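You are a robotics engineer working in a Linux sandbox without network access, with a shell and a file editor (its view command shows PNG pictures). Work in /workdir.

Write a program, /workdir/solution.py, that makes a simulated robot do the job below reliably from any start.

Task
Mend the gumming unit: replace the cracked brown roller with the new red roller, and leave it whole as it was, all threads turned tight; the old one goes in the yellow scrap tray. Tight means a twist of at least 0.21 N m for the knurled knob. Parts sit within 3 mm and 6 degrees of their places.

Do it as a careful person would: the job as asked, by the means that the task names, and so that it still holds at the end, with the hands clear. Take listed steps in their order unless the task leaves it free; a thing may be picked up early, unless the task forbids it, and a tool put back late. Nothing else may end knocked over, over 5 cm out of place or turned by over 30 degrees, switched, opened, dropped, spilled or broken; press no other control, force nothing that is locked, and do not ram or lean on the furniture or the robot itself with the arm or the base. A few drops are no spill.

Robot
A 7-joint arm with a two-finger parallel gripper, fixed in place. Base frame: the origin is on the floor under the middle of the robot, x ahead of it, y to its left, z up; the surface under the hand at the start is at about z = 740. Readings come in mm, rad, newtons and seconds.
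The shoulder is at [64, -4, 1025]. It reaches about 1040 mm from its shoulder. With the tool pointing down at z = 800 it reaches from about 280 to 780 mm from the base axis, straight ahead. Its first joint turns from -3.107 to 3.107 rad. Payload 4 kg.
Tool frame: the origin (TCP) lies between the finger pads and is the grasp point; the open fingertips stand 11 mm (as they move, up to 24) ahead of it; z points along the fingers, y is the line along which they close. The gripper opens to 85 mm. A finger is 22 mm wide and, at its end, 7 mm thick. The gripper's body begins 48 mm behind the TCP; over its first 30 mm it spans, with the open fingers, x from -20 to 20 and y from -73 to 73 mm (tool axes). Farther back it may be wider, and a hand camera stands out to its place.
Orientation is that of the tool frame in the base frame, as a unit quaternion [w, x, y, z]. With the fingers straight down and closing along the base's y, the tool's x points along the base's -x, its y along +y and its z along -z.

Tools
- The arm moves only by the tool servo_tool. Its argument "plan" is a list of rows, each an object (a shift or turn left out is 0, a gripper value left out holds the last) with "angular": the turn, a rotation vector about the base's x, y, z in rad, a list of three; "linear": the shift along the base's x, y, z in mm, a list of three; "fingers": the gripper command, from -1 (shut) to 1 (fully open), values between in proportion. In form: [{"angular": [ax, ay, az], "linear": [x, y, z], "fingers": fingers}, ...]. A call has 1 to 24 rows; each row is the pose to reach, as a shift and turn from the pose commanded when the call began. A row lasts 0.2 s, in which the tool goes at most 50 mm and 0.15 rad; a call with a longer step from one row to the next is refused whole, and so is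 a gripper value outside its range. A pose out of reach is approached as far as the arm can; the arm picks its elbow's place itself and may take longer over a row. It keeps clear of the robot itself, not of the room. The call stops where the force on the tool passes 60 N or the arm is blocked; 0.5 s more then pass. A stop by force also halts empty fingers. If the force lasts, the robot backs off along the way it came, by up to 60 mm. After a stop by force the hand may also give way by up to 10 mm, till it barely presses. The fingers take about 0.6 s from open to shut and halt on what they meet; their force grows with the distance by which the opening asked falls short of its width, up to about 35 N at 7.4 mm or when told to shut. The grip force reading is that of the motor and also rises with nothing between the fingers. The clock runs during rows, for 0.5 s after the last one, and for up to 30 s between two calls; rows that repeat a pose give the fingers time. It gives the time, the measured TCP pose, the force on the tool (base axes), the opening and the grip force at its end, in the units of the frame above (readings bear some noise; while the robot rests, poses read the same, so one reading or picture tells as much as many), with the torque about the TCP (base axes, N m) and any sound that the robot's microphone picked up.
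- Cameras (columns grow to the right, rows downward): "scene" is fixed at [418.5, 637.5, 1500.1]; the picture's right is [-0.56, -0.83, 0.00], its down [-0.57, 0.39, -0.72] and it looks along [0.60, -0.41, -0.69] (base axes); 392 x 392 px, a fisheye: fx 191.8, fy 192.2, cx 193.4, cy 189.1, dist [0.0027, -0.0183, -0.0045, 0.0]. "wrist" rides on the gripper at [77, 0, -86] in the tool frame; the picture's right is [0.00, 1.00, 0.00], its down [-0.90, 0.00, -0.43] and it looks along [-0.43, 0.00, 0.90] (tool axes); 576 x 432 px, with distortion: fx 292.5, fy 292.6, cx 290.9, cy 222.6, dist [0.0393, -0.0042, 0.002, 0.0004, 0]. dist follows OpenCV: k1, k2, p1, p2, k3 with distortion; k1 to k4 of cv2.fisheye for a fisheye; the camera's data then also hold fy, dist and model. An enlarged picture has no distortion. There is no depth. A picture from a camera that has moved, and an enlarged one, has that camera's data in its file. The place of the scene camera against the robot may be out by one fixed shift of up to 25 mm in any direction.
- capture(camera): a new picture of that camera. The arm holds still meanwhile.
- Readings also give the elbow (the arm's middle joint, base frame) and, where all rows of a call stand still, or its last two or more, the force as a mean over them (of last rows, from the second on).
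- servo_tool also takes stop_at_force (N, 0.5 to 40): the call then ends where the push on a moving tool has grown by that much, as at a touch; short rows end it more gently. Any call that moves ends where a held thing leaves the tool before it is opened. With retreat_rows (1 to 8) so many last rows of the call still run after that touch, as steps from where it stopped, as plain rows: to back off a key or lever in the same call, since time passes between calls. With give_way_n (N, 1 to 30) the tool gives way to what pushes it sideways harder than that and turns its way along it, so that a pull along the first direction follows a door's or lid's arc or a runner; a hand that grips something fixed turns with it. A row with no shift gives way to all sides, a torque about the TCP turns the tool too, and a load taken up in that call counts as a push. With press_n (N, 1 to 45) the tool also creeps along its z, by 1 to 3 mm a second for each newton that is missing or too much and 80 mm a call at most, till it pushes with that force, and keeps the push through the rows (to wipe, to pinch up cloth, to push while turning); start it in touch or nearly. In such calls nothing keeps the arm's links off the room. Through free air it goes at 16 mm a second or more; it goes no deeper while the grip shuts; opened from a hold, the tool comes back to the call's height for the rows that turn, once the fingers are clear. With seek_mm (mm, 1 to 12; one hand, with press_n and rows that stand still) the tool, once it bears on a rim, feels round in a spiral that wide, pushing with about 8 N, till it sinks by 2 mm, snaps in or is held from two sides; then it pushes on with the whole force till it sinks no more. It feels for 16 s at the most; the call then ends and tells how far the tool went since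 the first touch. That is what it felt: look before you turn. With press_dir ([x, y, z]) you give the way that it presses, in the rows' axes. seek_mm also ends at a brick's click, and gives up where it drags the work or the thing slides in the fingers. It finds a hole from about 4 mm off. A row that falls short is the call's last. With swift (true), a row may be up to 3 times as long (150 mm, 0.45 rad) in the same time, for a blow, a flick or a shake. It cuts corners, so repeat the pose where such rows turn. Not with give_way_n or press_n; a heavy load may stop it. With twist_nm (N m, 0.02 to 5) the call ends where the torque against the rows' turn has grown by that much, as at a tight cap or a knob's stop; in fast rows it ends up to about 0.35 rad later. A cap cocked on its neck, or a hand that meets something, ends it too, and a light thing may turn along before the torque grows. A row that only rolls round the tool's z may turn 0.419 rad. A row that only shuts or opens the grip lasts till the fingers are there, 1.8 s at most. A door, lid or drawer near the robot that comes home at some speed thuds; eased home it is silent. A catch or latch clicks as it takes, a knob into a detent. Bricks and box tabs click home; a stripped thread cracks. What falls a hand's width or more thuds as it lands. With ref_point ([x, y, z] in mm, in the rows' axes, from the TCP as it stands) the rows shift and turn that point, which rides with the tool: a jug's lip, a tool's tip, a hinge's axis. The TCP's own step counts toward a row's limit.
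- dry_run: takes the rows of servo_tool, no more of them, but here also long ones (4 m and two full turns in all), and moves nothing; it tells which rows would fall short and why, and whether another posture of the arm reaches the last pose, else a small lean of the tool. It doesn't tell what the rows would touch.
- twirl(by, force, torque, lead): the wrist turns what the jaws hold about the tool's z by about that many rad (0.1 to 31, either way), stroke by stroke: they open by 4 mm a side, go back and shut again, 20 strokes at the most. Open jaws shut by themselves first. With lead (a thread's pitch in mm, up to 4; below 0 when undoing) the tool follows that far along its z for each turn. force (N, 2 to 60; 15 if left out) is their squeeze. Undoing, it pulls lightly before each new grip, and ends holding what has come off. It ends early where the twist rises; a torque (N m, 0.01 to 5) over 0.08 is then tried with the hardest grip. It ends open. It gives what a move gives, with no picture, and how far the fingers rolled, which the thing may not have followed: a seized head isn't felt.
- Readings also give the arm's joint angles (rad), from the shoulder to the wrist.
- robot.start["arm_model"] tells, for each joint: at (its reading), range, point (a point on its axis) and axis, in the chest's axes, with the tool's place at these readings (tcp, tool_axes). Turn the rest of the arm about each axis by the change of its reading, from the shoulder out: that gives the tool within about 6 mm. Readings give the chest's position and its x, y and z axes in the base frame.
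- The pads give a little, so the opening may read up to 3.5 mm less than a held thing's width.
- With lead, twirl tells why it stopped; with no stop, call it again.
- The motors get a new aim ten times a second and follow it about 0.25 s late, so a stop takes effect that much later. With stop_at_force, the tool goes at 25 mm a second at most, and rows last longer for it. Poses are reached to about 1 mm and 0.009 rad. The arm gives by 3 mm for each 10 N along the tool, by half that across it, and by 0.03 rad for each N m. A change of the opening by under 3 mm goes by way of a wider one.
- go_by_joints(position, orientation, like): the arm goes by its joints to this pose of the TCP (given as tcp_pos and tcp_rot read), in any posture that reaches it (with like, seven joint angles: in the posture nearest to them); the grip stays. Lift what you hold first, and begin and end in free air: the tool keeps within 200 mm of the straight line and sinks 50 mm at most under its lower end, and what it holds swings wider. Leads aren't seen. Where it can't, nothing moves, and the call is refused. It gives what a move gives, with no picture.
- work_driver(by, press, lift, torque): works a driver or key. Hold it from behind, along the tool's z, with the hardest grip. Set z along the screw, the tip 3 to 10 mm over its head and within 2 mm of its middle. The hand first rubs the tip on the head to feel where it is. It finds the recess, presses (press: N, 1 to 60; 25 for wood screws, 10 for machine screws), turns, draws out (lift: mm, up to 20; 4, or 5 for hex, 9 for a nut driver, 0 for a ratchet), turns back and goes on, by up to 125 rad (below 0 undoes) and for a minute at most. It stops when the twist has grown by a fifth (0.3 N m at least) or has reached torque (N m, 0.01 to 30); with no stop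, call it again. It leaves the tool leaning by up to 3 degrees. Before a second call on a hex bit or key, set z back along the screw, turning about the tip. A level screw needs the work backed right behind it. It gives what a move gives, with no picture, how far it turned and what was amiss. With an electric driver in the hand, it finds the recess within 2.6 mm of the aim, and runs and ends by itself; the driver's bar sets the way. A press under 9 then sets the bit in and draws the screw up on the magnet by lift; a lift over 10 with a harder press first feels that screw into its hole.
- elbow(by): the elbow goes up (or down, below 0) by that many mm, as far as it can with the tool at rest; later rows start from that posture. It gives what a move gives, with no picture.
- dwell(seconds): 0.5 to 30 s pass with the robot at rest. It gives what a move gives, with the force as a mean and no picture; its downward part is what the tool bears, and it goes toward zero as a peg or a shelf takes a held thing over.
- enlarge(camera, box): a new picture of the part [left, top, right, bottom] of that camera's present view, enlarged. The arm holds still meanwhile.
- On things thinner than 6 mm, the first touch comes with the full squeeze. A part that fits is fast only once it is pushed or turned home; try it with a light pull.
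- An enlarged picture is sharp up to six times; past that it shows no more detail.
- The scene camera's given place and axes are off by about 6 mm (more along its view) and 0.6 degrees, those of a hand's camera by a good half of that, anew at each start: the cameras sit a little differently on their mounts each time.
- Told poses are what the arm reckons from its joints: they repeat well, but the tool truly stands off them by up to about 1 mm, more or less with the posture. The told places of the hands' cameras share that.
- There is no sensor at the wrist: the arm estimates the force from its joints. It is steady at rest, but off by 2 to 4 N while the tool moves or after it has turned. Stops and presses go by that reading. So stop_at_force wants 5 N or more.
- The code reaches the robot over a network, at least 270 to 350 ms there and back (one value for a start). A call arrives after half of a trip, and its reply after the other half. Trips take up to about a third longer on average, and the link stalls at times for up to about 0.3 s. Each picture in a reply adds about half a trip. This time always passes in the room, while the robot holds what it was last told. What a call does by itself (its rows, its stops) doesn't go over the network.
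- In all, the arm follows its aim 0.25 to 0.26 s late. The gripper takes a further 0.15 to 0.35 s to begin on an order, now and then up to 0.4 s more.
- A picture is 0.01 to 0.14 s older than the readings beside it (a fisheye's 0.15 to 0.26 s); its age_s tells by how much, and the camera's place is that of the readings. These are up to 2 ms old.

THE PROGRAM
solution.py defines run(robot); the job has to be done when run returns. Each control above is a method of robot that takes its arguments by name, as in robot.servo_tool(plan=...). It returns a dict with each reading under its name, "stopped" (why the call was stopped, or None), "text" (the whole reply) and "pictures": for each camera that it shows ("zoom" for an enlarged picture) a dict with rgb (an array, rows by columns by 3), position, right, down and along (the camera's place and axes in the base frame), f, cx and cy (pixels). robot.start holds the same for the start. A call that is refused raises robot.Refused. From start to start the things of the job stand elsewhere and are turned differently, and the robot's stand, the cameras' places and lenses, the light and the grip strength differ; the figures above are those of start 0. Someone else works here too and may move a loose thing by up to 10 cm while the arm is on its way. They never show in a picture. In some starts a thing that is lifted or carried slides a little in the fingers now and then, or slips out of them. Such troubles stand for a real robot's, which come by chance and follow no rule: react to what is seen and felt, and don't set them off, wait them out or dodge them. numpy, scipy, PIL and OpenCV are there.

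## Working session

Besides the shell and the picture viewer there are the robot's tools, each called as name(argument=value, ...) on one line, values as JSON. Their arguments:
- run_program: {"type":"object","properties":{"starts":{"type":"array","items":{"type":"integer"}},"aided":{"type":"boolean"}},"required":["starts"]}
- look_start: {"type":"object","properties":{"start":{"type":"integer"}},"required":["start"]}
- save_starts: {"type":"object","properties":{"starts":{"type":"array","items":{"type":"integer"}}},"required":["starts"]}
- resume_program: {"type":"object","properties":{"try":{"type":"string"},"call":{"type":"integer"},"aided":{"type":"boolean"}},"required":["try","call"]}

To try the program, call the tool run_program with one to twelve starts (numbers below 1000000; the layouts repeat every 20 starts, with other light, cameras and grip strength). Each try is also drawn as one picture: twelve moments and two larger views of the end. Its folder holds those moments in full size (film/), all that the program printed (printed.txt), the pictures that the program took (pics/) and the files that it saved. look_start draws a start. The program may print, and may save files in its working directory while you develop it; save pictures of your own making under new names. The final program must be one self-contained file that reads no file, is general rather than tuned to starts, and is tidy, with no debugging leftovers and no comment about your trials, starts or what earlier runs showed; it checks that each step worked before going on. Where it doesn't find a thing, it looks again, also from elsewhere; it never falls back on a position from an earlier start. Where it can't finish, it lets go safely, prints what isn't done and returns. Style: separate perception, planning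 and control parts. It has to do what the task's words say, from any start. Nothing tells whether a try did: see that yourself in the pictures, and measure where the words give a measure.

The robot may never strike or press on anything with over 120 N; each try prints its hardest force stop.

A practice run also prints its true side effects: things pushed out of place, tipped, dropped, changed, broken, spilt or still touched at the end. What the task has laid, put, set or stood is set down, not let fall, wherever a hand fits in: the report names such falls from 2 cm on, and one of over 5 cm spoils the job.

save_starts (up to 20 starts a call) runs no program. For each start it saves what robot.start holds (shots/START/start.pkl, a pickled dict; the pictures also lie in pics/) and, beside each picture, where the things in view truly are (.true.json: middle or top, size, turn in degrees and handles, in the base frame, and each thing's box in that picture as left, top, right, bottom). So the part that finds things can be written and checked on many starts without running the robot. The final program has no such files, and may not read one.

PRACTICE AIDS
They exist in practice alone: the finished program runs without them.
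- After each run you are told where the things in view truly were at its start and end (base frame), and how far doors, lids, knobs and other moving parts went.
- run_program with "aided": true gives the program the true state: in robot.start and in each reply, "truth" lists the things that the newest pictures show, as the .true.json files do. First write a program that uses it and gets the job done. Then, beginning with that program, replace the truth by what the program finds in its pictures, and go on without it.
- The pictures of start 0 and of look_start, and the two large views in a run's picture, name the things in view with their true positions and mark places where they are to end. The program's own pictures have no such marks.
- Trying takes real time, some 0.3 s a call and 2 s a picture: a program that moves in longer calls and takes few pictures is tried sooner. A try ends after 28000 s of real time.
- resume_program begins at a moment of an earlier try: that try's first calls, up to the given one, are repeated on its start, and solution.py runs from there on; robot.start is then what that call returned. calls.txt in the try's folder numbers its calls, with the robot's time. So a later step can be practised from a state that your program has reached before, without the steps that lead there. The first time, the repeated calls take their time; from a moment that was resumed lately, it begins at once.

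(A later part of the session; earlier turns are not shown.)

run_program(starts=[0,1,2,3,4,5,6,7,8,9], aided=true)

```text
start 0: the program ran to its end; ended at 41 s after 21 calls; force stops 0; side effects: none; picture: runs/016_start0/film.png
truly, at the start (base frame, mm): red roller middle [413.0, -92.0, 758.0], turned -79.0 degrees; blue roller middle [580.0, -40.0, 814.0], turned -90.0 degrees; bearing keeper middle [580.0, 65.0, 833.0], turned -90.0 degrees; bearing keeper middle [580.0, -145.0, 833.0], turned -90.0 degrees; knurled knob middle [553.0, -145.0, 849.0], turned -90.0 degrees; cracked brown roller middle [580.0, -40.0, 778.0], turned -90.0 degrees; scrap top [640.0, 300.0, 744.0], turned -90.0 degrees; bench scale tare button middle [19.0, 427.0, 919.0], slid to -0.0 (shut 0.0, open 2.0)
truly, at the end (base frame, mm): red roller middle [413.0, -92.0, 758.0], turned -79.0 degrees; blue roller middle [580.0, -40.0, 814.0], turned -90.0 degrees; bearing keeper middle [580.0, 65.0, 833.0], turned -90.0 degrees; bearing keeper middle [580.0, -145.0, 833.0], turned -90.0 degrees; knurled knob middle [553.0, 65.0, 849.0], turned -90.0 degrees; cracked brown roller middle [580.0, -40.0, 778.0], turned -90.0 degrees; scrap top [640.0, 300.0, 744.0], turned -90.0 degrees; yellow scrap tray middle [640.0, 300.0, 755.0], turned -90.0 degrees; roller frame middle [580.0, -40.0, 796.0], turned -90.0 degrees
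truly, parts that move: bench scale tare button slides from 0 (shut) to 2 (open) mm: -0 at the start, -0 to -0 on the way, -0 at the end
start True 0.0 [0.824, 0.169, 0.005, 1.363, -0.002, 1.609, 2.325] [-0.1  0.   1.1] [ 0.0005 -0.0006  0.0007]
survey0 True 9.0 [0.777, 0.087, -0.052, 1.478, 0.01, 1.178, -0.005] [ 0.7 -0.6  0.5] [-0.0016 -0.0006  0.0005]
survey1 True 12.8 [0.234, 0.089, 0.4, 1.464, -0.089, 1.295, 0.168] [-0.  -0.7  0.7] [-0.0005  0.0017  0.001 ]
calA True 15.6 [0.117, 0.489, 0.326, 1.417, -0.162, 1.258, 0.222] [ 0.2 -0.7  0.1] [ 0.0014 -0.      0.002 ]
calB True 19.8 [-0.447, 0.667, -0.126, 1.192, -0.208, 1.395, 1.96] [0.6 0.4 1. ] [ 0.0006 -0.0008  0.0004]
calC True 23.5 [-0.188, 0.41, 0.264, 1.953, -0.442, 0.553, 0.764] [ 0.3 -0.7  0.5] [-0.0013  0.0003  0.0052]
calD True 27.5 [0.459, 0.646, 0.89, 1.333, -0.497, 1.388, -1.152] [-0.4 -0.3  0.8] [ 0.0026 -0.0007  0.003 ]
calE True 31.2 [0.433, 0.56, 0.466, 1.604, -0.279, 1.049, 0.112] [-0.1 -1.3  0.6] [-0.0018 -0.0007  0.0023]
survey2 True 36.5 [-0.182, 0.195, 0.742, 1.606, -0.391, 1.218, 1.011] [ 0.1 -0.6  0.8] [-0.001   0.0011  0.0015]
survey3 True 40.0 [0.525, 0.063, -0.089, 1.716, 0.195, 1.126, -0.675] [-0.  -1.3  0.2] [-0.001   0.004   0.0035]

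start 1: the program ran to its end; ended at 41 s after 21 calls; force stops 0; side effects: none; picture: runs/016_start1/film.png
truly, at the start (base frame, mm): red roller middle [638.0, -426.0, 767.0], turned 12.0 degrees; blue roller middle [680.0, -90.0, 814.0], turned -90.0 degrees; bearing keeper middle [680.0, 15.0, 833.0], turned -90.0 degrees; bearing keeper middle [680.0, -195.0, 833.0], turned -90.0 degrees; knurled knob middle [653.0, 15.0, 849.0], turned -90.0 degrees; knurled knob middle [653.0, -195.0, 849.0], turned -90.0 degrees; cracked brown roller middle [680.0, -90.0, 778.0], turned -90.0 degrees; scrap top [740.0, 250.0, 744.0], turned -90.0 degrees
truly, at the end (base frame, mm): red roller middle [638.0, -426.0, 767.0], turned 12.0 degrees; blue roller middle [680.0, -90.0, 814.0], turned -90.0 degrees; bearing keeper middle [680.0, 15.0, 833.0], turned -90.0 degrees; bearing keeper middle [680.0, -195.0, 833.0], turned -90.0 degrees; knurled knob middle [653.0, 15.0, 849.0], turned -90.0 degrees; knurled knob middle [653.0, -195.0, 849.0], turned -90.0 degrees; cracked brown roller middle [680.0, -90.0, 778.0], turned -90.0 degrees; scrap top [740.0, 250.0, 744.0], turned -90.0 degrees; yellow scrap tray middle [740.0, 250.0, 755.0], turned -90.0 degrees; roller frame middle [680.0, -90.0, 796.0], turned -90.0 degrees
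start True 0.0 [0.384, 0.031, -0.199, 1.576, 0.005, 1.534, 2.559] [ 0.  -0.4  0.8] [-0.0002 -0.0019 -0.0018]
survey0 True 9.9 [0.468, 0.086, -0.117, 1.485, 0.007, 1.169, -0.002] [ 0.  -0.8  0.4] [-0.0007  0.0015  0.0006]
survey1 True 13.2 [-0.112, 0.365, 0.14, 1.101, -0.117, 1.391, 0.239] [ 0.3 -1.   1.2] [-0.0003 -0.0008  0.0003]
calA True 15.7 [-0.093, 0.752, 0.14, 0.927, -0.096, 1.468, 0.204] [-0.4 -1.4  0.9] [-0.0011  0.002   0.0001]
calB True 20.0 [-0.457, 1.031, -0.29, 0.475, -0.045, 1.742, 1.861] [0.2 0.1 0.2] [-0.0008  0.0027 -0.0016]
calC True 23.8 [-0.337, 0.613, 0.103, 1.566, -0.278, 0.705, 0.604] [-0.4 -0.8  0.5] [0.002  0.0037 0.0008]
calD True 28.0 [0.098, 0.855, 0.583, 0.794, -0.429, 1.585, -1.265] [-0.3 -0.3  0.3] [ 0.0039 -0.0008  0.0047]
calE True 31.8 [0.154, 0.745, 0.253, 1.21, -0.18, 1.211, 0.098] [-0.3 -1.1  1.3] [-0.0009  0.0034 -0.0012]
survey2 True 36.3 [-0.536, 0.436, 0.298, 1.229, -0.353, 1.292, 0.859] [ 0.  -0.9  1.3] [-0.0004  0.0026  0.0018]
survey3 True 40.7 [0.361, 0.208, 0.007, 1.541, 0.113, 1.112, -0.391] [-0.3 -0.9  0.8] [-0.0002  0.0028 -0.0004]

start 2: the program ran to its end; ended at 39 s after 21 calls; force stops 0; side effects: none; picture: runs/016_start2/film.png
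truly, at the start (base frame, mm): red roller middle [677.0, 312.0, 764.0], turned -60.0 degrees; blue roller middle [474.0, 488.0, 814.0], turned -45.0 degrees; bearing keeper middle [400.0, 562.0, 833.0], turned -45.0 degrees; bearing keeper middle [548.0, 414.0, 833.0], turned -45.0 degrees; knurled knob middle [380.0, 543.0, 849.0], turned -45.0 degrees; knurled knob middle [529.0, 395.0, 849.0], turned -45.0 degrees; cracked brown roller middle [474.0, 488.0, 778.0], turned -45.0 degrees; scrap top [276.0, 771.0, 744.0], turned -45.0 degrees
truly, at the end (base frame, mm): red roller middle [677.0, 312.0, 764.0], turned -60.0 degrees; blue roller middle [474.0, 488.0, 814.0], turned -45.0 degrees; bearing keeper middle [400.0, 562.0, 833.0], turned -45.0 degrees; bearing keeper middle [548.0, 414.0, 833.0], turned -45.0 degrees; knurled knob middle [380.0, 543.0, 849.0], turned -45.0 degrees; knurled knob middle [529.0, 395.0, 849.0], turned -45.0 degrees; cracked brown roller middle [474.0, 488.0, 778.0], turned -45.0 degrees; scrap top [276.0, 771.0, 744.0], turned -45.0 degrees; yellow scrap tray middle [276.0, 771.0, 755.0], turned -45.0 degrees; roller frame middle [474.0, 488.0, 796.0], turned -45.0 degrees
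start True 0.0 [1.377, 0.112, -0.01, 1.529, 0.002, 1.499, 1.754] [-0.1 -0.3  0.7] [ 0.0001  0.     -0.0014]
survey0 True 7.8 [1.415, 0.084, 0.033, 1.484, -0.009, 1.175, 0.014] [ 0.5 -0.1  0.3] [ 0.0006 -0.0003 -0.0008]
survey1 True 10.8 [1.033, 0.394, 0.239, 1.063, -0.077, 1.395, -0.044] [ 0.8 -0.6  0.6] [-0.0016  0.0001  0.0005]
calA True 13.2 [0.944, 0.792, 0.194, 0.853, -0.136, 1.506, -0.017] [ 0.6 -0.7  0.9] [-0.0007 -0.     -0.0004]
calB True 17.4 [0.52, 0.929, -0.278, 0.691, -0.08, 1.564, 1.667] [-0.2  0.7  0.3] [ 0.0007  0.0036 -0.0027]
calC True 21.4 [0.798, 0.581, 0.194, 1.632, -0.243, 0.653, 0.302] [ 0.4 -0.4  0.7] [0.0009 0.0005 0.001 ]
calD True 25.7 [1.087, 0.922, 0.618, 0.66, -0.48, 1.649, -1.51] [ 0.  0. -0.] [ 0.0016 -0.0014  0.0002]
calE True 29.6 [1.178, 0.845, 0.312, 1.019, -0.239, 1.312, -0.113] [ 0.5 -0.2  0.3] [ 0.002   0.0015 -0.0022]
survey2 True 34.3 [0.646, 0.29, 0.403, 1.454, -0.283, 1.169, 0.597] [ 0.8 -1.   1.6] [ 0.0013 -0.0022 -0.0027]
survey3 True 38.0 [1.529, 0.41, 0.185, 1.26, 0.098, 1.23, -0.604] [0.1 0.5 0.9] [0.0017 0.0026 0.0018]

start 3: the program ran to its end; ended at 45 s after 30 calls; force stops 0; side effects: none; picture: runs/016_start3/film.png
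truly, at the start (base frame, mm): red roller middle [671.0, -299.0, 764.0], turned -132.0 degrees; blue roller middle [680.0, 10.0, 814.0], turned -90.0 degrees; bearing keeper middle [680.0, 115.0, 833.0], turned -90.0 degrees; bearing keeper middle [680.0, -95.0, 833.0], turned -90.0 degrees; knurled knob middle [653.0, 115.0, 849.0], turned -90.0 degrees; knurled knob middle [653.0, -95.0, 849.0], turned -90.0 degrees; cracked brown roller middle [680.0, 10.0, 778.0], turned -90.0 degrees; scrap top [740.0, 350.0, 744.0], turned -90.0 degrees
truly, at the end (base frame, mm): red roller middle [671.0, -299.0, 764.0], turned -132.0 degrees; blue roller middle [680.0, 10.0, 814.0], turned -90.0 degrees; bearing keeper middle [680.0, 115.0, 833.0], turned -90.0 degrees; bearing keeper middle [680.0, -95.0, 833.0], turned -90.0 degrees; knurled knob middle [653.0, 115.0, 849.0], turned -90.0 degrees; knurled knob middle [653.0, -95.0, 849.0], turned -90.0 degrees; cracked brown roller middle [680.0, 10.0, 778.0], turned -90.0 degrees; scrap top [740.0, 350.0, 744.0], turned -90.0 degrees; yellow scrap tray middle [740.0, 350.0, 755.0], turned -90.0 degrees; roller frame middle [680.0, 10.0, 796.0], turned -90.0 degrees
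start True 0.0 [0.003, 0.281, -0.634, 1.442, 0.166, 1.473, 2.505] [ 0.  -0.1  0.6] [-0.0003  0.0004 -0.0006]
survey0 True 10.0 [0.211, 0.091, -0.29, 1.482, 0.037, 1.168, -0.026] [ 0.5 -0.9  0.8] [-0.0002  0.0003  0.0016]
survey1 True 12.6 [0.033, 0.344, 0.028, 1.129, -0.01, 1.374, -0.009] [ 0.8 -0.4 -0.4] [ 0.0026 -0.0016  0.0004]
calA True 14.8 [0.028, 0.735, 0.031, 0.958, -0.023, 1.452, -0.002] [ 0.3 -0.7 -0.7] [ 0.0006 -0.      0.0007]
calB False 19.6 [-0.386, 0.918, -0.419, 0.75, 0.033, 1.55, 1.689] [-0.   0.1  0.7] [-0.0009  0.0014 -0.0029]
calC False 24.6 [-0.18, 0.555, 0.04, 1.672, -0.147, 0.621, 0.316] [ 0.2 -0.4  0.1] [ 0.0027 -0.0016  0.0017]
calD False 29.9 [0.236, 0.838, 0.503, 0.813, -0.37, 1.56, -1.452] [-0.1 -1.5  1.1] [ 0.0011 -0.0016  0.0023]
calE True 34.7 [0.265, 0.768, 0.141, 1.154, -0.103, 1.23, -0.126] [ 0.8 -1.   0.5] [0.0012 0.0001 0.0012]
survey2 False 39.4 [-0.389, 0.288, 0.206, 1.436, -0.239, 1.178, 0.648] [0.2 0.1 0. ] [ 0.0046 -0.002  -0.0026]
survey3 True 44.0 [0.548, 0.323, -0.04, 1.388, 0.195, 1.189, -0.635] [-0.6 -0.6  0.5] [0.0032 0.0022 0.0028]

start 4: the program ran to its end; ended at 40 s after 21 calls; force stops 0; side effects: none; picture: runs/016_start4/film.png
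truly, at the start (base frame, mm): red roller middle [644.0, -346.0, 764.0], turned -25.0 degrees; blue roller middle [580.0, -90.0, 814.0], turned -90.0 degrees; bearing keeper middle [580.0, 15.0, 833.0], turned -90.0 degrees; bearing keeper middle [580.0, -195.0, 833.0], turned -90.0 degrees; knurled knob middle [553.0, 15.0, 849.0], turned -90.0 degrees; knurled knob middle [553.0, -195.0, 849.0], turned -90.0 degrees; cracked brown roller middle [580.0, -90.0, 778.0], turned -90.0 degrees; scrap top [640.0, 250.0, 744.0], turned -90.0 degrees; roller frame middle [580.0, -90.0, 796.0], turned -90.0 degrees
truly, at the end (base frame, mm): red roller middle [644.0, -346.0, 764.0], turned -25.0 degrees; blue roller middle [580.0, -90.0, 814.0], turned -90.0 degrees; bearing keeper middle [580.0, 15.0, 833.0], turned -90.0 degrees; bearing keeper middle [580.0, -195.0, 833.0], turned -90.0 degrees; knurled knob middle [553.0, 15.0, 849.0], turned -90.0 degrees; knurled knob middle [553.0, -195.0, 849.0], turned -90.0 degrees; cracked brown roller middle [580.0, -90.0, 778.0], turned -90.0 degrees; scrap top [640.0, 250.0, 744.0], turned -90.0 degrees; yellow scrap tray middle [640.0, 250.0, 755.0], turned -90.0 degrees; roller frame middle [580.0, -90.0, 796.0], turned -90.0 degrees
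start True 0.0 [0.944, 0.579, 1.682, 1.428, -0.585, 1.751, -2.498] [ 0.7 -0.   1.3] [ 0.0001 -0.0001  0.0004]
survey0 True 9.7 [-0.091, 0.086, -0.103, 1.48, 0.01, 1.176, -0.003] [-0.9 -0.4  0.8] [-0.001  -0.0007 -0.001 ]
survey1 True 11.7 [-0.335, 0.119, -0.091, 1.431, -0.068, 1.297, 0.248] [ 0.1 -0.6  1.5] [-0.001  -0.0022 -0.0014]
calA True 14.0 [-0.227, 0.506, -0.079, 1.374, 0.044, 1.267, 0.145] [-1.1 -0.6  0.5] [-0.0019  0.0002  0.0003]
calB True 18.3 [-0.695, 0.77, -0.51, 1.08, 0.059, 1.452, 1.861] [ 0.6 -0.7  0.6] [ 0.0016 -0.0011 -0.0009]
calC True 22.1 [-0.569, 0.45, -0.096, 1.873, -0.19, 0.56, 0.639] [-0.3 -0.4  0.6] [ 0.0006 -0.002   0.003 ]
calD True 26.2 [0.14, 0.576, 0.457, 1.293, -0.246, 1.332, -1.26] [-0.4  0.   1. ] [0.0004 0.     0.0042]
calE True 30.1 [0.061, 0.525, 0.047, 1.611, -0.028, 1.007, 0.0] [-1.5 -1.   0.8] [-0.001   0.0017 -0.0036]
survey2 True 35.4 [-0.679, 0.264, 0.25, 1.473, -0.314, 1.243, 0.988] [-0.4 -0.8  0.9] [-0.0009 -0.0004  0.0011]
survey3 True 39.8 [0.028, 0.007, -0.438, 1.77, 0.15, 1.103, -0.52] [-0.2 -0.5  1.1] [-0.0009 -0.0015 -0.0001]

start 5: the program ran to its end; ended at 39 s after 21 calls; force stops 0; side effects: none; picture: runs/016_start5/film.png
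truly, at the start (base frame, mm): red roller middle [155.0, -696.0, 764.0], turned -154.0 degrees; blue roller middle [346.0, -474.0, 814.0], turned -135.0 degrees; bearing keeper middle [421.0, -400.0, 833.0], turned -135.0 degrees; bearing keeper middle [272.0, -548.0, 833.0], turned -135.0 degrees; knurled knob middle [402.0, -380.0, 849.0], turned -135.0 degrees; knurled knob middle [253.0, -529.0, 849.0], turned -135.0 degrees; cracked brown roller middle [346.0, -474.0, 778.0], turned -135.0 degrees; scrap top [629.0, -276.0, 744.0], turned -135.0 degrees; roller frame middle [346.0, -474.0, 796.0], turned -135.0 degrees
truly, at the end (base frame, mm): red roller middle [155.0, -696.0, 764.0], turned -154.0 degrees; blue roller middle [346.0, -474.0, 814.0], turned -135.0 degrees; bearing keeper middle [421.0, -400.0, 833.0], turned -135.0 degrees; bearing keeper middle [272.0, -548.0, 833.0], turned -135.0 degrees; knurled knob middle [402.0, -380.0, 849.0], turned -135.0 degrees; knurled knob middle [253.0, -529.0, 849.0], turned -135.0 degrees; cracked brown roller middle [346.0, -474.0, 778.0], turned -135.0 degrees; scrap top [629.0, -276.0, 744.0], turned -135.0 degrees; yellow scrap tray middle [629.0, -276.0, 755.0], turned -135.0 degrees; roller frame middle [346.0, -474.0, 796.0], turned -135.0 degrees
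start True 0.0 [-0.927, 0.059, 0.051, 1.592, -0.003, 1.491, -2.162] [ 0.  -0.4  0.5] [-0.001   0.0011 -0.001 ]
survey0 True 8.9 [-1.091, 0.091, -0.138, 1.478, 0.023, 1.178, -0.019] [-0.2 -1.1  0.5] [-0.0016 -0.0007 -0.0023]
survey1 True 10.9 [-1.211, 0.194, -0.094, 1.339, -0.087, 1.326, 0.349] [ 0.5 -1.   0.2] [ 0.0001 -0.0016 -0.0032]
calA True 13.1 [-1.096, 0.564, -0.094, 1.276, 0.052, 1.3, 0.218] [ 0.1 -1.  -0.2] [-0.0005  0.0008 -0.0007]
calB True 17.3 [-1.491, 0.86, -0.506, 0.894, 0.091, 1.559, 1.901] [0.4 0.2 0.4] [ 0.0029  0.0014 -0.0037]
calC True 21.1 [-1.44, 0.52, -0.129, 1.749, -0.162, 0.625, 0.674] [ 0.3 -0.9  0.6] [-0.0012 -0.0003 -0.0018]
calD True 25.6 [-0.745, 0.627, 0.443, 1.201, -0.257, 1.365, -1.189] [-0.2 -0.4  0.5] [0.0008 0.0007 0.0007]
calE True 29.3 [-0.829, 0.56, 0.023, 1.55, -0.01, 1.028, 0.073] [ 0.2 -1.1  0.3] [-0.0008  0.0003 -0.0041]
survey2 True 34.1 [-1.595, 0.374, 0.14, 1.316, -0.302, 1.297, 0.998] [ 0.3 -1.3  0.7] [-0.0009 -0.0022 -0.0045]
survey3 True 38.4 [-0.836, 0.005, -0.367, 1.775, 0.105, 1.08, -0.351] [ 0.1 -1.2  0.7] [-0.0005 -0.0001 -0.0004]

start 6: the program ran to its end; ended at 42 s after 21 calls; force stops 0; side effects: none; picture: runs/016_start6/film.png
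truly, at the start (base frame, mm): red roller middle [555.0, -181.0, 767.0], turned 13.0 degrees; blue roller middle [580.0, 110.0, 814.0], turned -90.0 degrees; bearing keeper middle [580.0, 215.0, 833.0], turned -90.0 degrees; bearing keeper middle [580.0, 5.0, 833.0], turned -90.0 degrees; knurled knob middle [553.0, 215.0, 849.0], turned -90.0 degrees; knurled knob middle [553.0, 5.0, 849.0], turned -90.0 degrees; cracked brown roller middle [580.0, 110.0, 778.0], turned -90.0 degrees; scrap top [640.0, 450.0, 744.0], turned -90.0 degrees; roller frame middle [580.0, 110.0, 796.0], turned -90.0 degrees
truly, at the end (base frame, mm): red roller middle [555.0, -181.0, 767.0], turned 13.0 degrees; blue roller middle [580.0, 110.0, 814.0], turned -90.0 degrees; bearing keeper middle [580.0, 215.0, 833.0], turned -90.0 degrees; bearing keeper middle [580.0, 5.0, 833.0], turned -90.0 degrees; knurled knob middle [553.0, 215.0, 849.0], turned -90.0 degrees; knurled knob middle [553.0, 5.0, 849.0], turned -90.0 degrees; cracked brown roller middle [580.0, 110.0, 778.0], turned -90.0 degrees; scrap top [640.0, 450.0, 744.0], turned -90.0 degrees; yellow scrap tray middle [640.0, 450.0, 755.0], turned -90.0 degrees; roller frame middle [580.0, 110.0, 796.0], turned -90.0 degrees
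start True 0.0 [-0.513, 0.405, -1.162, 1.379, 0.37, 1.593, 2.531] [ 0.9 -0.3  0.9] [ 0.0021 -0.0003 -0.0021]
survey0 True 10.2 [0.024, 0.091, -0.25, 1.48, 0.037, 1.171, -0.028] [-0.7 -0.4  0.7] [-0.0016  0.0008 -0.0014]
survey1 True 12.3 [0.094, 0.143, -0.241, 1.403, 0.129, 1.314, -0.342] [-0.6 -0.8  0.5] [-0.0016  0.0002  0.0009]
calA True 14.7 [0.127, 0.517, -0.145, 1.36, 0.073, 1.269, -0.276] [-0.5 -1.2  0.3] [-0.0033  0.0003 -0.0004]
calB True 19.0 [-0.45, 0.653, -0.609, 1.339, 0.056, 1.225, 1.494] [-0.1 -0.4  0.8] [ 0.0008 -0.0007 -0.0022]
calC True 22.8 [-0.003, 0.358, -0.012, 2.026, 0.012, 0.461, -0.023] [ 1.2 -0.1  0.4] [-0.0007 -0.001   0.0016]
calD True 27.3 [0.485, 0.6, 0.417, 1.244, -0.234, 1.34, -1.649] [-0.1  0.   1. ] [0.0031 0.0001 0.0013]
calE True 31.1 [0.431, 0.621, 0.012, 1.438, -0.005, 1.086, -0.417] [-0.8 -0.6  1. ] [-0.001   0.0032 -0.0035]
survey2 True 36.7 [-0.115, -0.033, 0.29, 1.808, -0.117, 1.094, 0.443] [-0.5 -0.4  0.7] [-0.0006  0.0014 -0.0004]
survey3 True 41.2 [0.625, 0.326, -0.377, 1.408, 0.379, 1.278, -1.056] [-0.5 -0.7  0.8] [-0.0011  0.0007 -0.0001]

start 7: the program ran to its end; ended at 40 s after 21 calls; force stops 0; side effects: none; picture: runs/016_start7/film.png
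truly, at the start (base frame, mm): red roller middle [526.0, -358.0, 764.0], turned -65.0 degrees; blue roller middle [530.0, -90.0, 814.0], turned -90.0 degrees; bearing keeper middle [530.0, 15.0, 833.0], turned -90.0 degrees; bearing keeper middle [530.0, -195.0, 833.0], turned -90.0 degrees; knurled knob middle [503.0, 15.0, 849.0], turned -90.0 degrees; knurled knob middle [503.0, -195.0, 849.0], turned -90.0 degrees; cracked brown roller middle [530.0, -90.0, 778.0], turned -90.0 degrees; scrap top [590.0, 250.0, 744.0], turned -90.0 degrees; roller frame middle [530.0, -90.0, 796.0], turned -90.0 degrees; roller leaflet middle [834.0, -33.0, 873.0], turned -88.0 degrees
truly, at the end (base frame, mm): red roller middle [526.0, -358.0, 764.0], turned -65.0 degrees; blue roller middle [530.0, -90.0, 814.0], turned -90.0 degrees; bearing keeper middle [530.0, 15.0, 833.0], turned -90.0 degrees; bearing keeper middle [530.0, -195.0, 833.0], turned -90.0 degrees; knurled knob middle [503.0, 15.0, 849.0], turned -90.0 degrees; knurled knob middle [503.0, -195.0, 849.0], turned -90.0 degrees; cracked brown roller middle [530.0, -90.0, 778.0], turned -90.0 degrees; scrap top [590.0, 250.0, 744.0], turned -90.0 degrees; yellow scrap tray middle [590.0, 250.0, 755.0], turned -90.0 degrees; roller frame middle [530.0, -90.0, 796.0], turned -90.0 degrees
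start True 0.0 [0.843, 0.59, 1.623, 1.574, -0.585, 1.592, -2.367] [ 0.6 -0.6  0.4] [0.0007 0.0006 0.0011]
survey0 True 9.8 [-0.141, 0.086, -0.019, 1.482, -0.003, 1.175, 0.007] [-0.3 -0.1  0.4] [ 0.0009 -0.0007  0.0009]
survey1 True 11.6 [-0.244, -0.002, 0.051, 1.559, -0.091, 1.292, 0.309] [-0.7  0.2  0.4] [ 0.0033 -0.0015 -0.0024]
calA True 13.7 [-0.218, 0.394, -0.021, 1.552, 0.01, 1.199, 0.19] [-0.8 -0.8  0.3] [-0.0029 -0.0019  0.0004]
calB True 17.8 [-0.728, 0.637, -0.405, 1.293, -0.04, 1.36, 1.958] [-0.2 -0.3 -0.6] [ 0.0001 -0.0003  0.0028]
calC True 21.6 [-0.585, 0.37, -0.03, 2.009, -0.297, 0.527, 0.801] [-0.5  0.3  0.7] [-0.     -0.0008 -0.0017]
calD True 25.8 [0.26, 0.478, 0.614, 1.496, -0.283, 1.26, -1.182] [ 0.8 -0.5  0.5] [-0.0013 -0.0029  0.0026]
calE True 29.6 [0.176, 0.429, 0.195, 1.785, -0.094, 0.937, 0.063] [-0.8 -0.5  1.1] [ 0.0011  0.0008 -0.0007]
survey2 True 35.0 [-0.545, 0.201, 0.525, 1.574, -0.379, 1.265, 1.148] [-0.4  0.1  0.9] [ 0.0012 -0.0018 -0.    ]
survey3 True 39.3 [-0.009, -0.112, -0.489, 1.869, 0.096, 1.107, -0.517] [-0.4  0.2  0.8] [ 0.0011 -0.0013  0.0004]

start 8: the program ran to its end; ended at 40 s after 21 calls; force stops 0; side effects: none; picture: runs/016_start8/film.png
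truly, at the start (base frame, mm): red roller middle [606.0, -340.0, 764.0], turned 93.0 degrees; blue roller middle [580.0, -40.0, 814.0], turned -90.0 degrees; bearing keeper middle [580.0, 65.0, 833.0], turned -90.0 degrees; bearing keeper middle [580.0, -145.0, 833.0], turned -90.0 degrees; knurled knob middle [553.0, 65.0, 849.0], turned -90.0 degrees; knurled knob middle [553.0, -145.0, 849.0], turned -90.0 degrees; cracked brown roller middle [580.0, -40.0, 778.0], turned -90.0 degrees; scrap top [640.0, 300.0, 744.0], turned -90.0 degrees; roller frame middle [580.0, -40.0, 796.0], turned -90.0 degrees
truly, at the end (base frame, mm): red roller middle [606.0, -340.0, 764.0], turned 93.0 degrees; blue roller middle [580.0, -40.0, 814.0], turned -90.0 degrees; bearing keeper middle [580.0, 65.0, 833.0], turned -90.0 degrees; bearing keeper middle [580.0, -145.0, 833.0], turned -90.0 degrees; knurled knob middle [553.0, 65.0, 849.0], turned -90.0 degrees; knurled knob middle [553.0, -145.0, 849.0], turned -90.0 degrees; cracked brown roller middle [580.0, -40.0, 778.0], turned -90.0 degrees; scrap top [640.0, 300.0, 744.0], turned -90.0 degrees; yellow scrap tray middle [640.0, 300.0, 755.0], turned -90.0 degrees; roller frame middle [580.0, -40.0, 796.0], turned -90.0 degrees
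start True 0.0 [-1.009, 0.433, -1.756, 1.532, 0.429, 1.682, 2.428] [0.3 0.1 0.8] [ 0.0019 -0.0003 -0.0004]
survey0 True 9.6 [-0.012, 0.091, -0.209, 1.48, 0.023, 1.171, -0.016] [ 0.6 -1.1  1.2] [-0.0013 -0.0007 -0.0009]
survey1 True 11.7 [-0.18, 0.098, -0.073, 1.449, -0.028, 1.297, 0.113] [ 0.9 -0.3  0.4] [-0.0023 -0.0021 -0.0007]
calA True 14.0 [-0.077, 0.487, 0.007, 1.398, -0.002, 1.258, 0.08] [ 0.2 -0.9 -0.1] [-0.0027 -0.0004  0.0006]
calB True 18.1 [-0.602, 0.7, -0.433, 1.19, -0.023, 1.372, 1.829] [ 0.  -0.3  0.6] [ 0.0019  0.0002 -0.0032]
calC True 22.0 [-0.377, 0.408, 0.005, 1.943, -0.22, 0.524, 0.557] [ 0.1 -0.5  0.3] [ 0.0007 -0.0015 -0.    ]
calD True 26.3 [0.284, 0.572, 0.538, 1.321, -0.286, 1.323, -1.319] [-0.1 -0.1  0.5] [0.0009 0.0005 0.0019]
calE True 30.0 [0.229, 0.536, 0.145, 1.593, -0.086, 1.023, -0.059] [-0.7 -1.2  0.3] [-0.0017  0.0026 -0.0041]
survey2 True 35.0 [-0.471, 0.178, 0.387, 1.592, -0.311, 1.199, 0.929] [ 0.7 -0.3  0.6] [ 0.0013 -0.0032 -0.0012]
survey3 True 39.4 [0.25, 0.072, -0.386, 1.709, 0.225, 1.131, -0.707] [ 0.3 -0.6  0.8] [ 0.0002 -0.0015 -0.0008]

start 9: the program ran to its end; ended at 45 s after 21 calls; force stops 0; side effects: none; picture: runs/016_start9/film.png
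truly, at the start (base frame, mm): red roller middle [609.0, -268.0, 764.0], turned 78.0 degrees; blue roller middle [630.0, 10.0, 814.0], turned -90.0 degrees; bearing keeper middle [630.0, 115.0, 833.0], turned -90.0 degrees; bearing keeper middle [630.0, -95.0, 833.0], turned -90.0 degrees; knurled knob middle [603.0, 115.0, 849.0], turned -90.0 degrees; knurled knob middle [603.0, -95.0, 849.0], turned -90.0 degrees; cracked brown roller middle [630.0, 10.0, 778.0], turned -90.0 degrees; scrap top [690.0, 350.0, 744.0], turned -90.0 degrees
truly, at the end (base frame, mm): red roller middle [609.0, -268.0, 764.0], turned 78.0 degrees; blue roller middle [630.0, 10.0, 814.0], turned -90.0 degrees; bearing keeper middle [630.0, 115.0, 833.0], turned -90.0 degrees; bearing keeper middle [630.0, -95.0, 833.0], turned -90.0 degrees; knurled knob middle [603.0, 115.0, 849.0], turned -90.0 degrees; knurled knob middle [603.0, -95.0, 849.0], turned -90.0 degrees; cracked brown roller middle [630.0, 10.0, 778.0], turned -90.0 degrees; scrap top [690.0, 350.0, 744.0], turned -90.0 degrees; yellow scrap tray middle [690.0, 350.0, 755.0], turned -90.0 degrees; roller frame middle [630.0, 10.0, 796.0], turned -90.0 degrees
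start True 0.0 [-0.187, 0.229, 0.478, 1.333, -0.105, 1.604, -2.491] [ 0.3 -0.2  0.8] [ 0.0011  0.0003 -0.0001]
survey0 True 9.7 [-0.621, 0.084, -0.084, 1.485, 0.005, 1.171, -0.007] [0.6 0.3 0.5] [ 0.     -0.0008  0.001 ]
survey1 True 13.2 [-0.291, 0.241, -0.428, 1.3, 0.141, 1.321, -0.117] [-0.1 -0.3  0.3] [-0.0001  0.0007  0.0002]
calA True 16.3 [-0.175, 0.634, -0.36, 1.192, 0.213, 1.354, -0.168] [-0.2 -1.2  0.4] [-0.0003  0.0009  0.0006]
calB True 20.6 [-0.607, 0.874, -0.841, 1.023, 0.312, 1.447, 1.522] [ 0.5 -0.4  0.6] [ 0.0006 -0.0004  0.0011]
calC True 25.3 [-0.443, 0.497, -0.309, 1.826, 0.175, 0.553, 0.059] [-0.3 -0.5  0.8] [-0.0005  0.001  -0.0016]
calD True 29.8 [0.145, 0.67, 0.166, 1.082, -0.101, 1.396, -1.567] [-0.4 -0.3  0.2] [ 0.0015 -0.0002  0.0026]
calE True 33.8 [0.079, 0.675, -0.239, 1.36, 0.164, 1.131, -0.333] [-0.6 -0.7  0.6] [-0.0012  0.0022 -0.0015]
survey2 True 39.3 [-0.675, 0.197, -0.094, 1.555, -0.159, 1.145, 0.635] [-0.  -0.5  0.5] [-0.0006  0.0008 -0.0003]
survey3 True 43.8 [0.199, 0.269, -0.579, 1.51, 0.374, 1.203, -0.846] [ 0.1 -0.4  0.5] [ 0.0014  0.0002 -0.0006]
```

```bash
cd /workdir; ls; ls src dev; ls runs | tail -30; ls runs/016_start0; wc -l src/*
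```

```text
dev
pics
runs
shots
solution.py
src
start0
tab.py
dev:
base.py
c1.py
cams.pkl
e1.py
e10.py
e2.py
e3.py
e4.py
e5.py
e6.py
e7.py
e8.py
e9.py
mos.py
ov1.py
shapes.py
t1.py
t2.py

src:
p1_geometry.py
p2_perception.py
p3_planning.py
p4_control.py
002_start1
003_start4
004_start4
005_start4
006_start4
007_start4
008_start4
009_start4
010_start4
014_start4
015_start4
016_start0
016_start1
016_start2
016_start3
016_start4
016_start5
016_start6
016_start7
016_start8
016_start9
calls.txt
film
film.png
pics
printed.txt
solution.py
views.pkl
  216 src/p1_geometry.py
  224 src/p2_perception.py
   28 src/p3_planning.py
  121 src/p4_control.py
  589 total
```

```bash
cd /workdir; cat src/p1_geometry.py src/p3_planning.py
```

```text
from dataclasses import dataclass

import cv2
import numpy as np
from scipy import ndimage
from scipy.spatial.transform import Rotation

# ======================================================================================
# Geometry: poses, solids and the shapes of the parts (mm, rad)
# ======================================================================================

UP = np.array([0.0, 0.0, 1.0])


def turn(vector):
    return Rotation.from_rotvec(vector).as_matrix()


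def turn_vector(matrix):
    return Rotation.from_matrix(matrix).as_rotvec()


def wrap(angle):
    return (angle + np.pi) % (2 * np.pi) - np.pi


class Pose:
    """A rigid placement: p is the origin, the columns of R are the axes."""

    def __init__(self, p=(0, 0, 0), R=None):
        self.p = np.array(p, float)
        self.R = np.eye(3) if R is None else np.array(R, float)

    @classmethod
    def level(cls, p, yaw=0.0):
        return cls(p, turn(UP * yaw))

    def __matmul__(self, other):
        return Pose(self(other.p), self.R @ other.R)

    def __call__(self, points):
        return np.asarray(points, float) @ self.R.T + self.p

    def local(self, points):
        return (np.asarray(points, float) - self.p) @ self.R

    def inverse(self):
        return Pose(-self.p @ self.R, self.R.T)

    def shifted(self, shift):
        return Pose(self.p + shift, self.R)

    def raised(self, height):
        return self.shifted(UP * height)

    def at_height(self, z):
        return self.raised(z - self.p[2])

    def nudged(self, step):
        """Shifted and turned along its own axes by (x, y, z, about x, about y, about z)."""
        return self @ Pose(step[:3], turn(step[3:]))

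    @property
    def yaw(self):
        return np.arctan2(-self.R[0, 1], self.R[1, 1])


class Box:
    """A block along the axes of its part."""

    def __init__(self, corner, opposite):
        self.lo, self.hi = np.minimum(corner, opposite).astype(float), np.maximum(corner, opposite).astype(float)

    def corners(self):
        return np.array(np.meshgrid(*zip(self.lo, self.hi))).reshape(3, -1).T

    def distance(self, points):
        return np.linalg.norm(np.maximum(0, np.maximum(self.lo - points, points - self.hi)), axis=1)

    def edges(self, eye, step):
        """Points along the edges, each with the direction of its edge."""
        points, directions = [], []
        for axis, direction in enumerate(np.eye(3)):
            length = self.hi[axis] - self.lo[axis]
            count = int(length / step)
            for corner in self.corners():
                if corner[axis] == self.lo[axis] and count:
                    points.append(corner + np.outer((np.arange(count) + 0.5) * length / count, direction))
                    directions.append(np.tile(direction, (count, 1)))
        return np.vstack(points), np.vstack(directions)

    def hides(self, eye, points):
        rays = points - eye + 1e-9
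        a, b = (self.lo + 0.1 - eye) / rays, (self.hi - 0.1 - eye) / rays
        return np.maximum(np.minimum(a, b).max(1), 0) < np.minimum(np.maximum(a, b).min(1), 1)


class Rod:
    """A cylinder along one axis of its part. One of no length is a ring drawn on a face."""

    def __init__(self, axis, start, end, radius, centre=(0, 0, 0)):
        self.axis = np.eye(3)[axis]
        self.across = np.delete(np.eye(3), axis, 0)
        self.start, self.end = sorted((start, end))
        self.radius, self.centre = radius, np.array(centre, float)

    def distance(self, points):
        along = (points - self.centre) @ self.axis
        out = np.linalg.norm((points - self.centre) @ self.across.T, axis=1) - self.radius
        return np.hypot(np.maximum(out, 0), np.maximum(0, np.maximum(self.start - along, along - self.end)))

    def edges(self, eye, step):
        """Points along the rims and along the two sides as seen from the eye."""
        angles = np.linspace(0, 2 * np.pi, max(12, int(2 * np.pi * self.radius / step)), endpoint=False)
        spokes = np.c_[np.cos(angles), np.sin(angles)] @ self.across
        points = [self.centre + self.axis * at + self.radius * spokes for at in {self.start, self.end}]
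        directions = [np.cross(self.axis, spokes)] * len(points)
        sight = self.across @ (eye - self.centre)
        count = int((self.end - self.start) / step)
        if count and np.hypot(*sight) > self.radius:
            along = self.start + (np.arange(count) + 0.5) * (self.end - self.start) / count
            for side in (-1, 1):
                angle = np.arctan2(sight[1], sight[0]) + side * np.arccos(self.radius / np.hypot(*sight))
                spoke = np.array([np.cos(angle), np.sin(angle)]) @ self.across
                points.append(self.centre + self.radius * spoke + np.outer(along, self.axis))
                directions.append(np.tile(self.axis, (count, 1)))
        return np.vstack(points), np.vstack(directions)

    def hides(self, eye, points):
        if self.end - self.start < 0.3:
            return np.zeros(len(points), bool)
        origin, rays = eye - self.centre, points - eye + 1e-9
        ends = (np.array([[self.start + 0.1], [self.end - 0.1]]) - origin @ self.axis) / (rays @ self.axis)
        o, r = self.across @ origin, rays @ self.across.T
        a, b = (r * r).sum(1), r @ o
        half = np.sqrt(np.maximum(b * b - a * (o @ o - (self.radius - 0.1) ** 2), 0))
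        return np.maximum(np.maximum(ends.min(0), (-b - half) / a), 0) < \
            np.minimum(np.minimum(ends.max(0), (-b + half) / a), 1)


@dataclass
class Body:
    """Solids at a pose."""
    solids: list
    pose: Pose

    def hides(self, eye, points):
        eye, points = self.pose.local(eye), self.pose.local(points)
        return np.any([solid.hides(eye, points) for solid in self.solids], axis=0)

    def distance(self, points):
        points = self.pose.local(points)
        return np.min([solid.distance(points) for solid in self.solids], axis=0)

    def edges(self, eye, step):
        found = [solid.edges(self.pose.local(eye), step) for solid in self.solids]
        return self.pose(np.vstack([f[0] for f in found])), np.vstack([f[1] for f in found]) @ self.pose.R.T

    def wire(self):
        """Points that outline the body."""
        return self.edges(self.pose.p + 1000 * UP, 4.0)[0]


SIDES = (1, -1)
BENCH_Z = 740.0

# The frame's origin is on the bench under its middle: x runs from the studs to the pins, y along the rollers.
CHEEK_Y, CHEEK_TOP, STUD_X, STUD_TOP, PIN_TOP = 105.0, 86.0, -27.0, 111.0, 96.0
FRAME = [Box((-57, -135, 0), (57, 135, 12))]
for side in SIDES:
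    y = side * CHEEK_Y
    FRAME += [Box((side * 57, -135, 0), (side * 60, 135, 22)), Box((-11.8, y - 8, 12), (11.8, y + 8, 27)),
              Box((-40, y - 8, 12), (-11.8, y + 8, CHEEK_TOP)), Box((11.8, y - 8, 12), (40, y + 8, CHEEK_TOP))]
    for x, top in ((STUD_X, STUD_TOP), (-STUD_X, PIN_TOP)):
        FRAME += [Rod(2, CHEEK_TOP, top - 1, 3, (x, y, 0)), Rod(2, top, top, 2, (x, y, 0))]

# Keeper, knob and tray have their origin in the middle of their underside, a roller in the middle of its axis.
KEEPER = [Box((-40, -8, 0), (40, 8, 14))] + [Rod(2, 14, 14, 4.1, (side * STUD_X, 0, 0)) for side in SIDES]
KNOB = [Rod(2, 0, 6, 8), Rod(2, 7, 17, 14.1), Rod(2, 18, 18, 13.1), Rod(2, 18, 18, 4.4)]
ROLLER_RADIUS = 18.0
ROLLER = [Rod(0, -89, 89, ROLLER_RADIUS), Rod(0, -90, 90, 17)] + \
    [Rod(0, side * a, side * b, r) for side in SIDES for a, b, r in ((90, 95.5, 13), (99, 111, 11))]
TRAY_FLOOR = 4.0
TRAY = [Box((-125, side * 47, 0), (125, side * 50, 30)) for side in SIDES] + \
    [Box((side * 132, -40, 0), (side * 135, 40, 30)) for side in SIDES]

# The hand, in the tool's axes.
CAMERA_MOUNT = Pose((77, 0, -86), turn((0, -0.4445, 0)) @ turn((0, 0, np.pi / 2)))
WRIST_BACK = 309.5


def fingertip(opening):
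    """How far the fingertips stand ahead of the TCP."""
    return np.sqrt(57.5 ** 2 - (opening / 2 - 5.5) ** 2) - 33


def fingers(opening):
    gap, tip = opening / 2, fingertip(opening)
    blocks = ((11, 0, 7.5, 0, 38), (13.5, 4, 15, 15, 45), (14, 4, 25, 36, 60), (14, 10, 32, 44, 70))
    return [Box((-half, side * (gap + inner), tip - near), (half, side * (gap + outer), tip - far))
            for side in SIDES for half, inner, outer, near, far in blocks]


def hand(opening):
    return fingers(opening) + [Box((-20, -72, -85), (20, 72, -48)), Rod(2, -WRIST_BACK, -78, 45),
                               Box((45, -30, -115), (95, 30, -76))]


def stance(heading, pitch=0.0, roll=0.0):
    """Tool axes with the fingers down and the camera toward heading; pitch raises the camera."""
    return turn(UP * heading) @ turn((0, -pitch, 0)) @ turn((roll + np.pi, 0, 0))


def heading_of(R):
    return np.arctan2(R[1, 0], R[0, 0])


# ======================================================================================
# Planning: reach, viewpoints, grasps and free places on the bench
# ======================================================================================

SHOULDER = np.array([60.0, 0.0, 1025.0])


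def azimuth_of(point):
    return np.arctan2(point[1] - SHOULDER[1], point[0] - SHOULDER[0])


def wrist_of(tool):
    return tool((0, 0, -WRIST_BACK))


def wrist_heading(tool):
    """The tool's heading, counted so that the way between two headings stays within the wrist's range."""
    azimuth = azimuth_of(wrist_of(tool))
    return azimuth + wrap(heading_of(tool.R) - azimuth)


def viewpoint(target, distance, heading, pitch, above_axis=0.25):
    """The tool pose that shows the target from a distance, above the picture's middle and so clear of the fingers."""
    R = stance(heading, pitch)
    sight = CAMERA_MOUNT((0, -distance * np.sin(above_axis), distance * np.cos(above_axis)))
    return Pose(np.asarray(target) - R @ sight, R)
```

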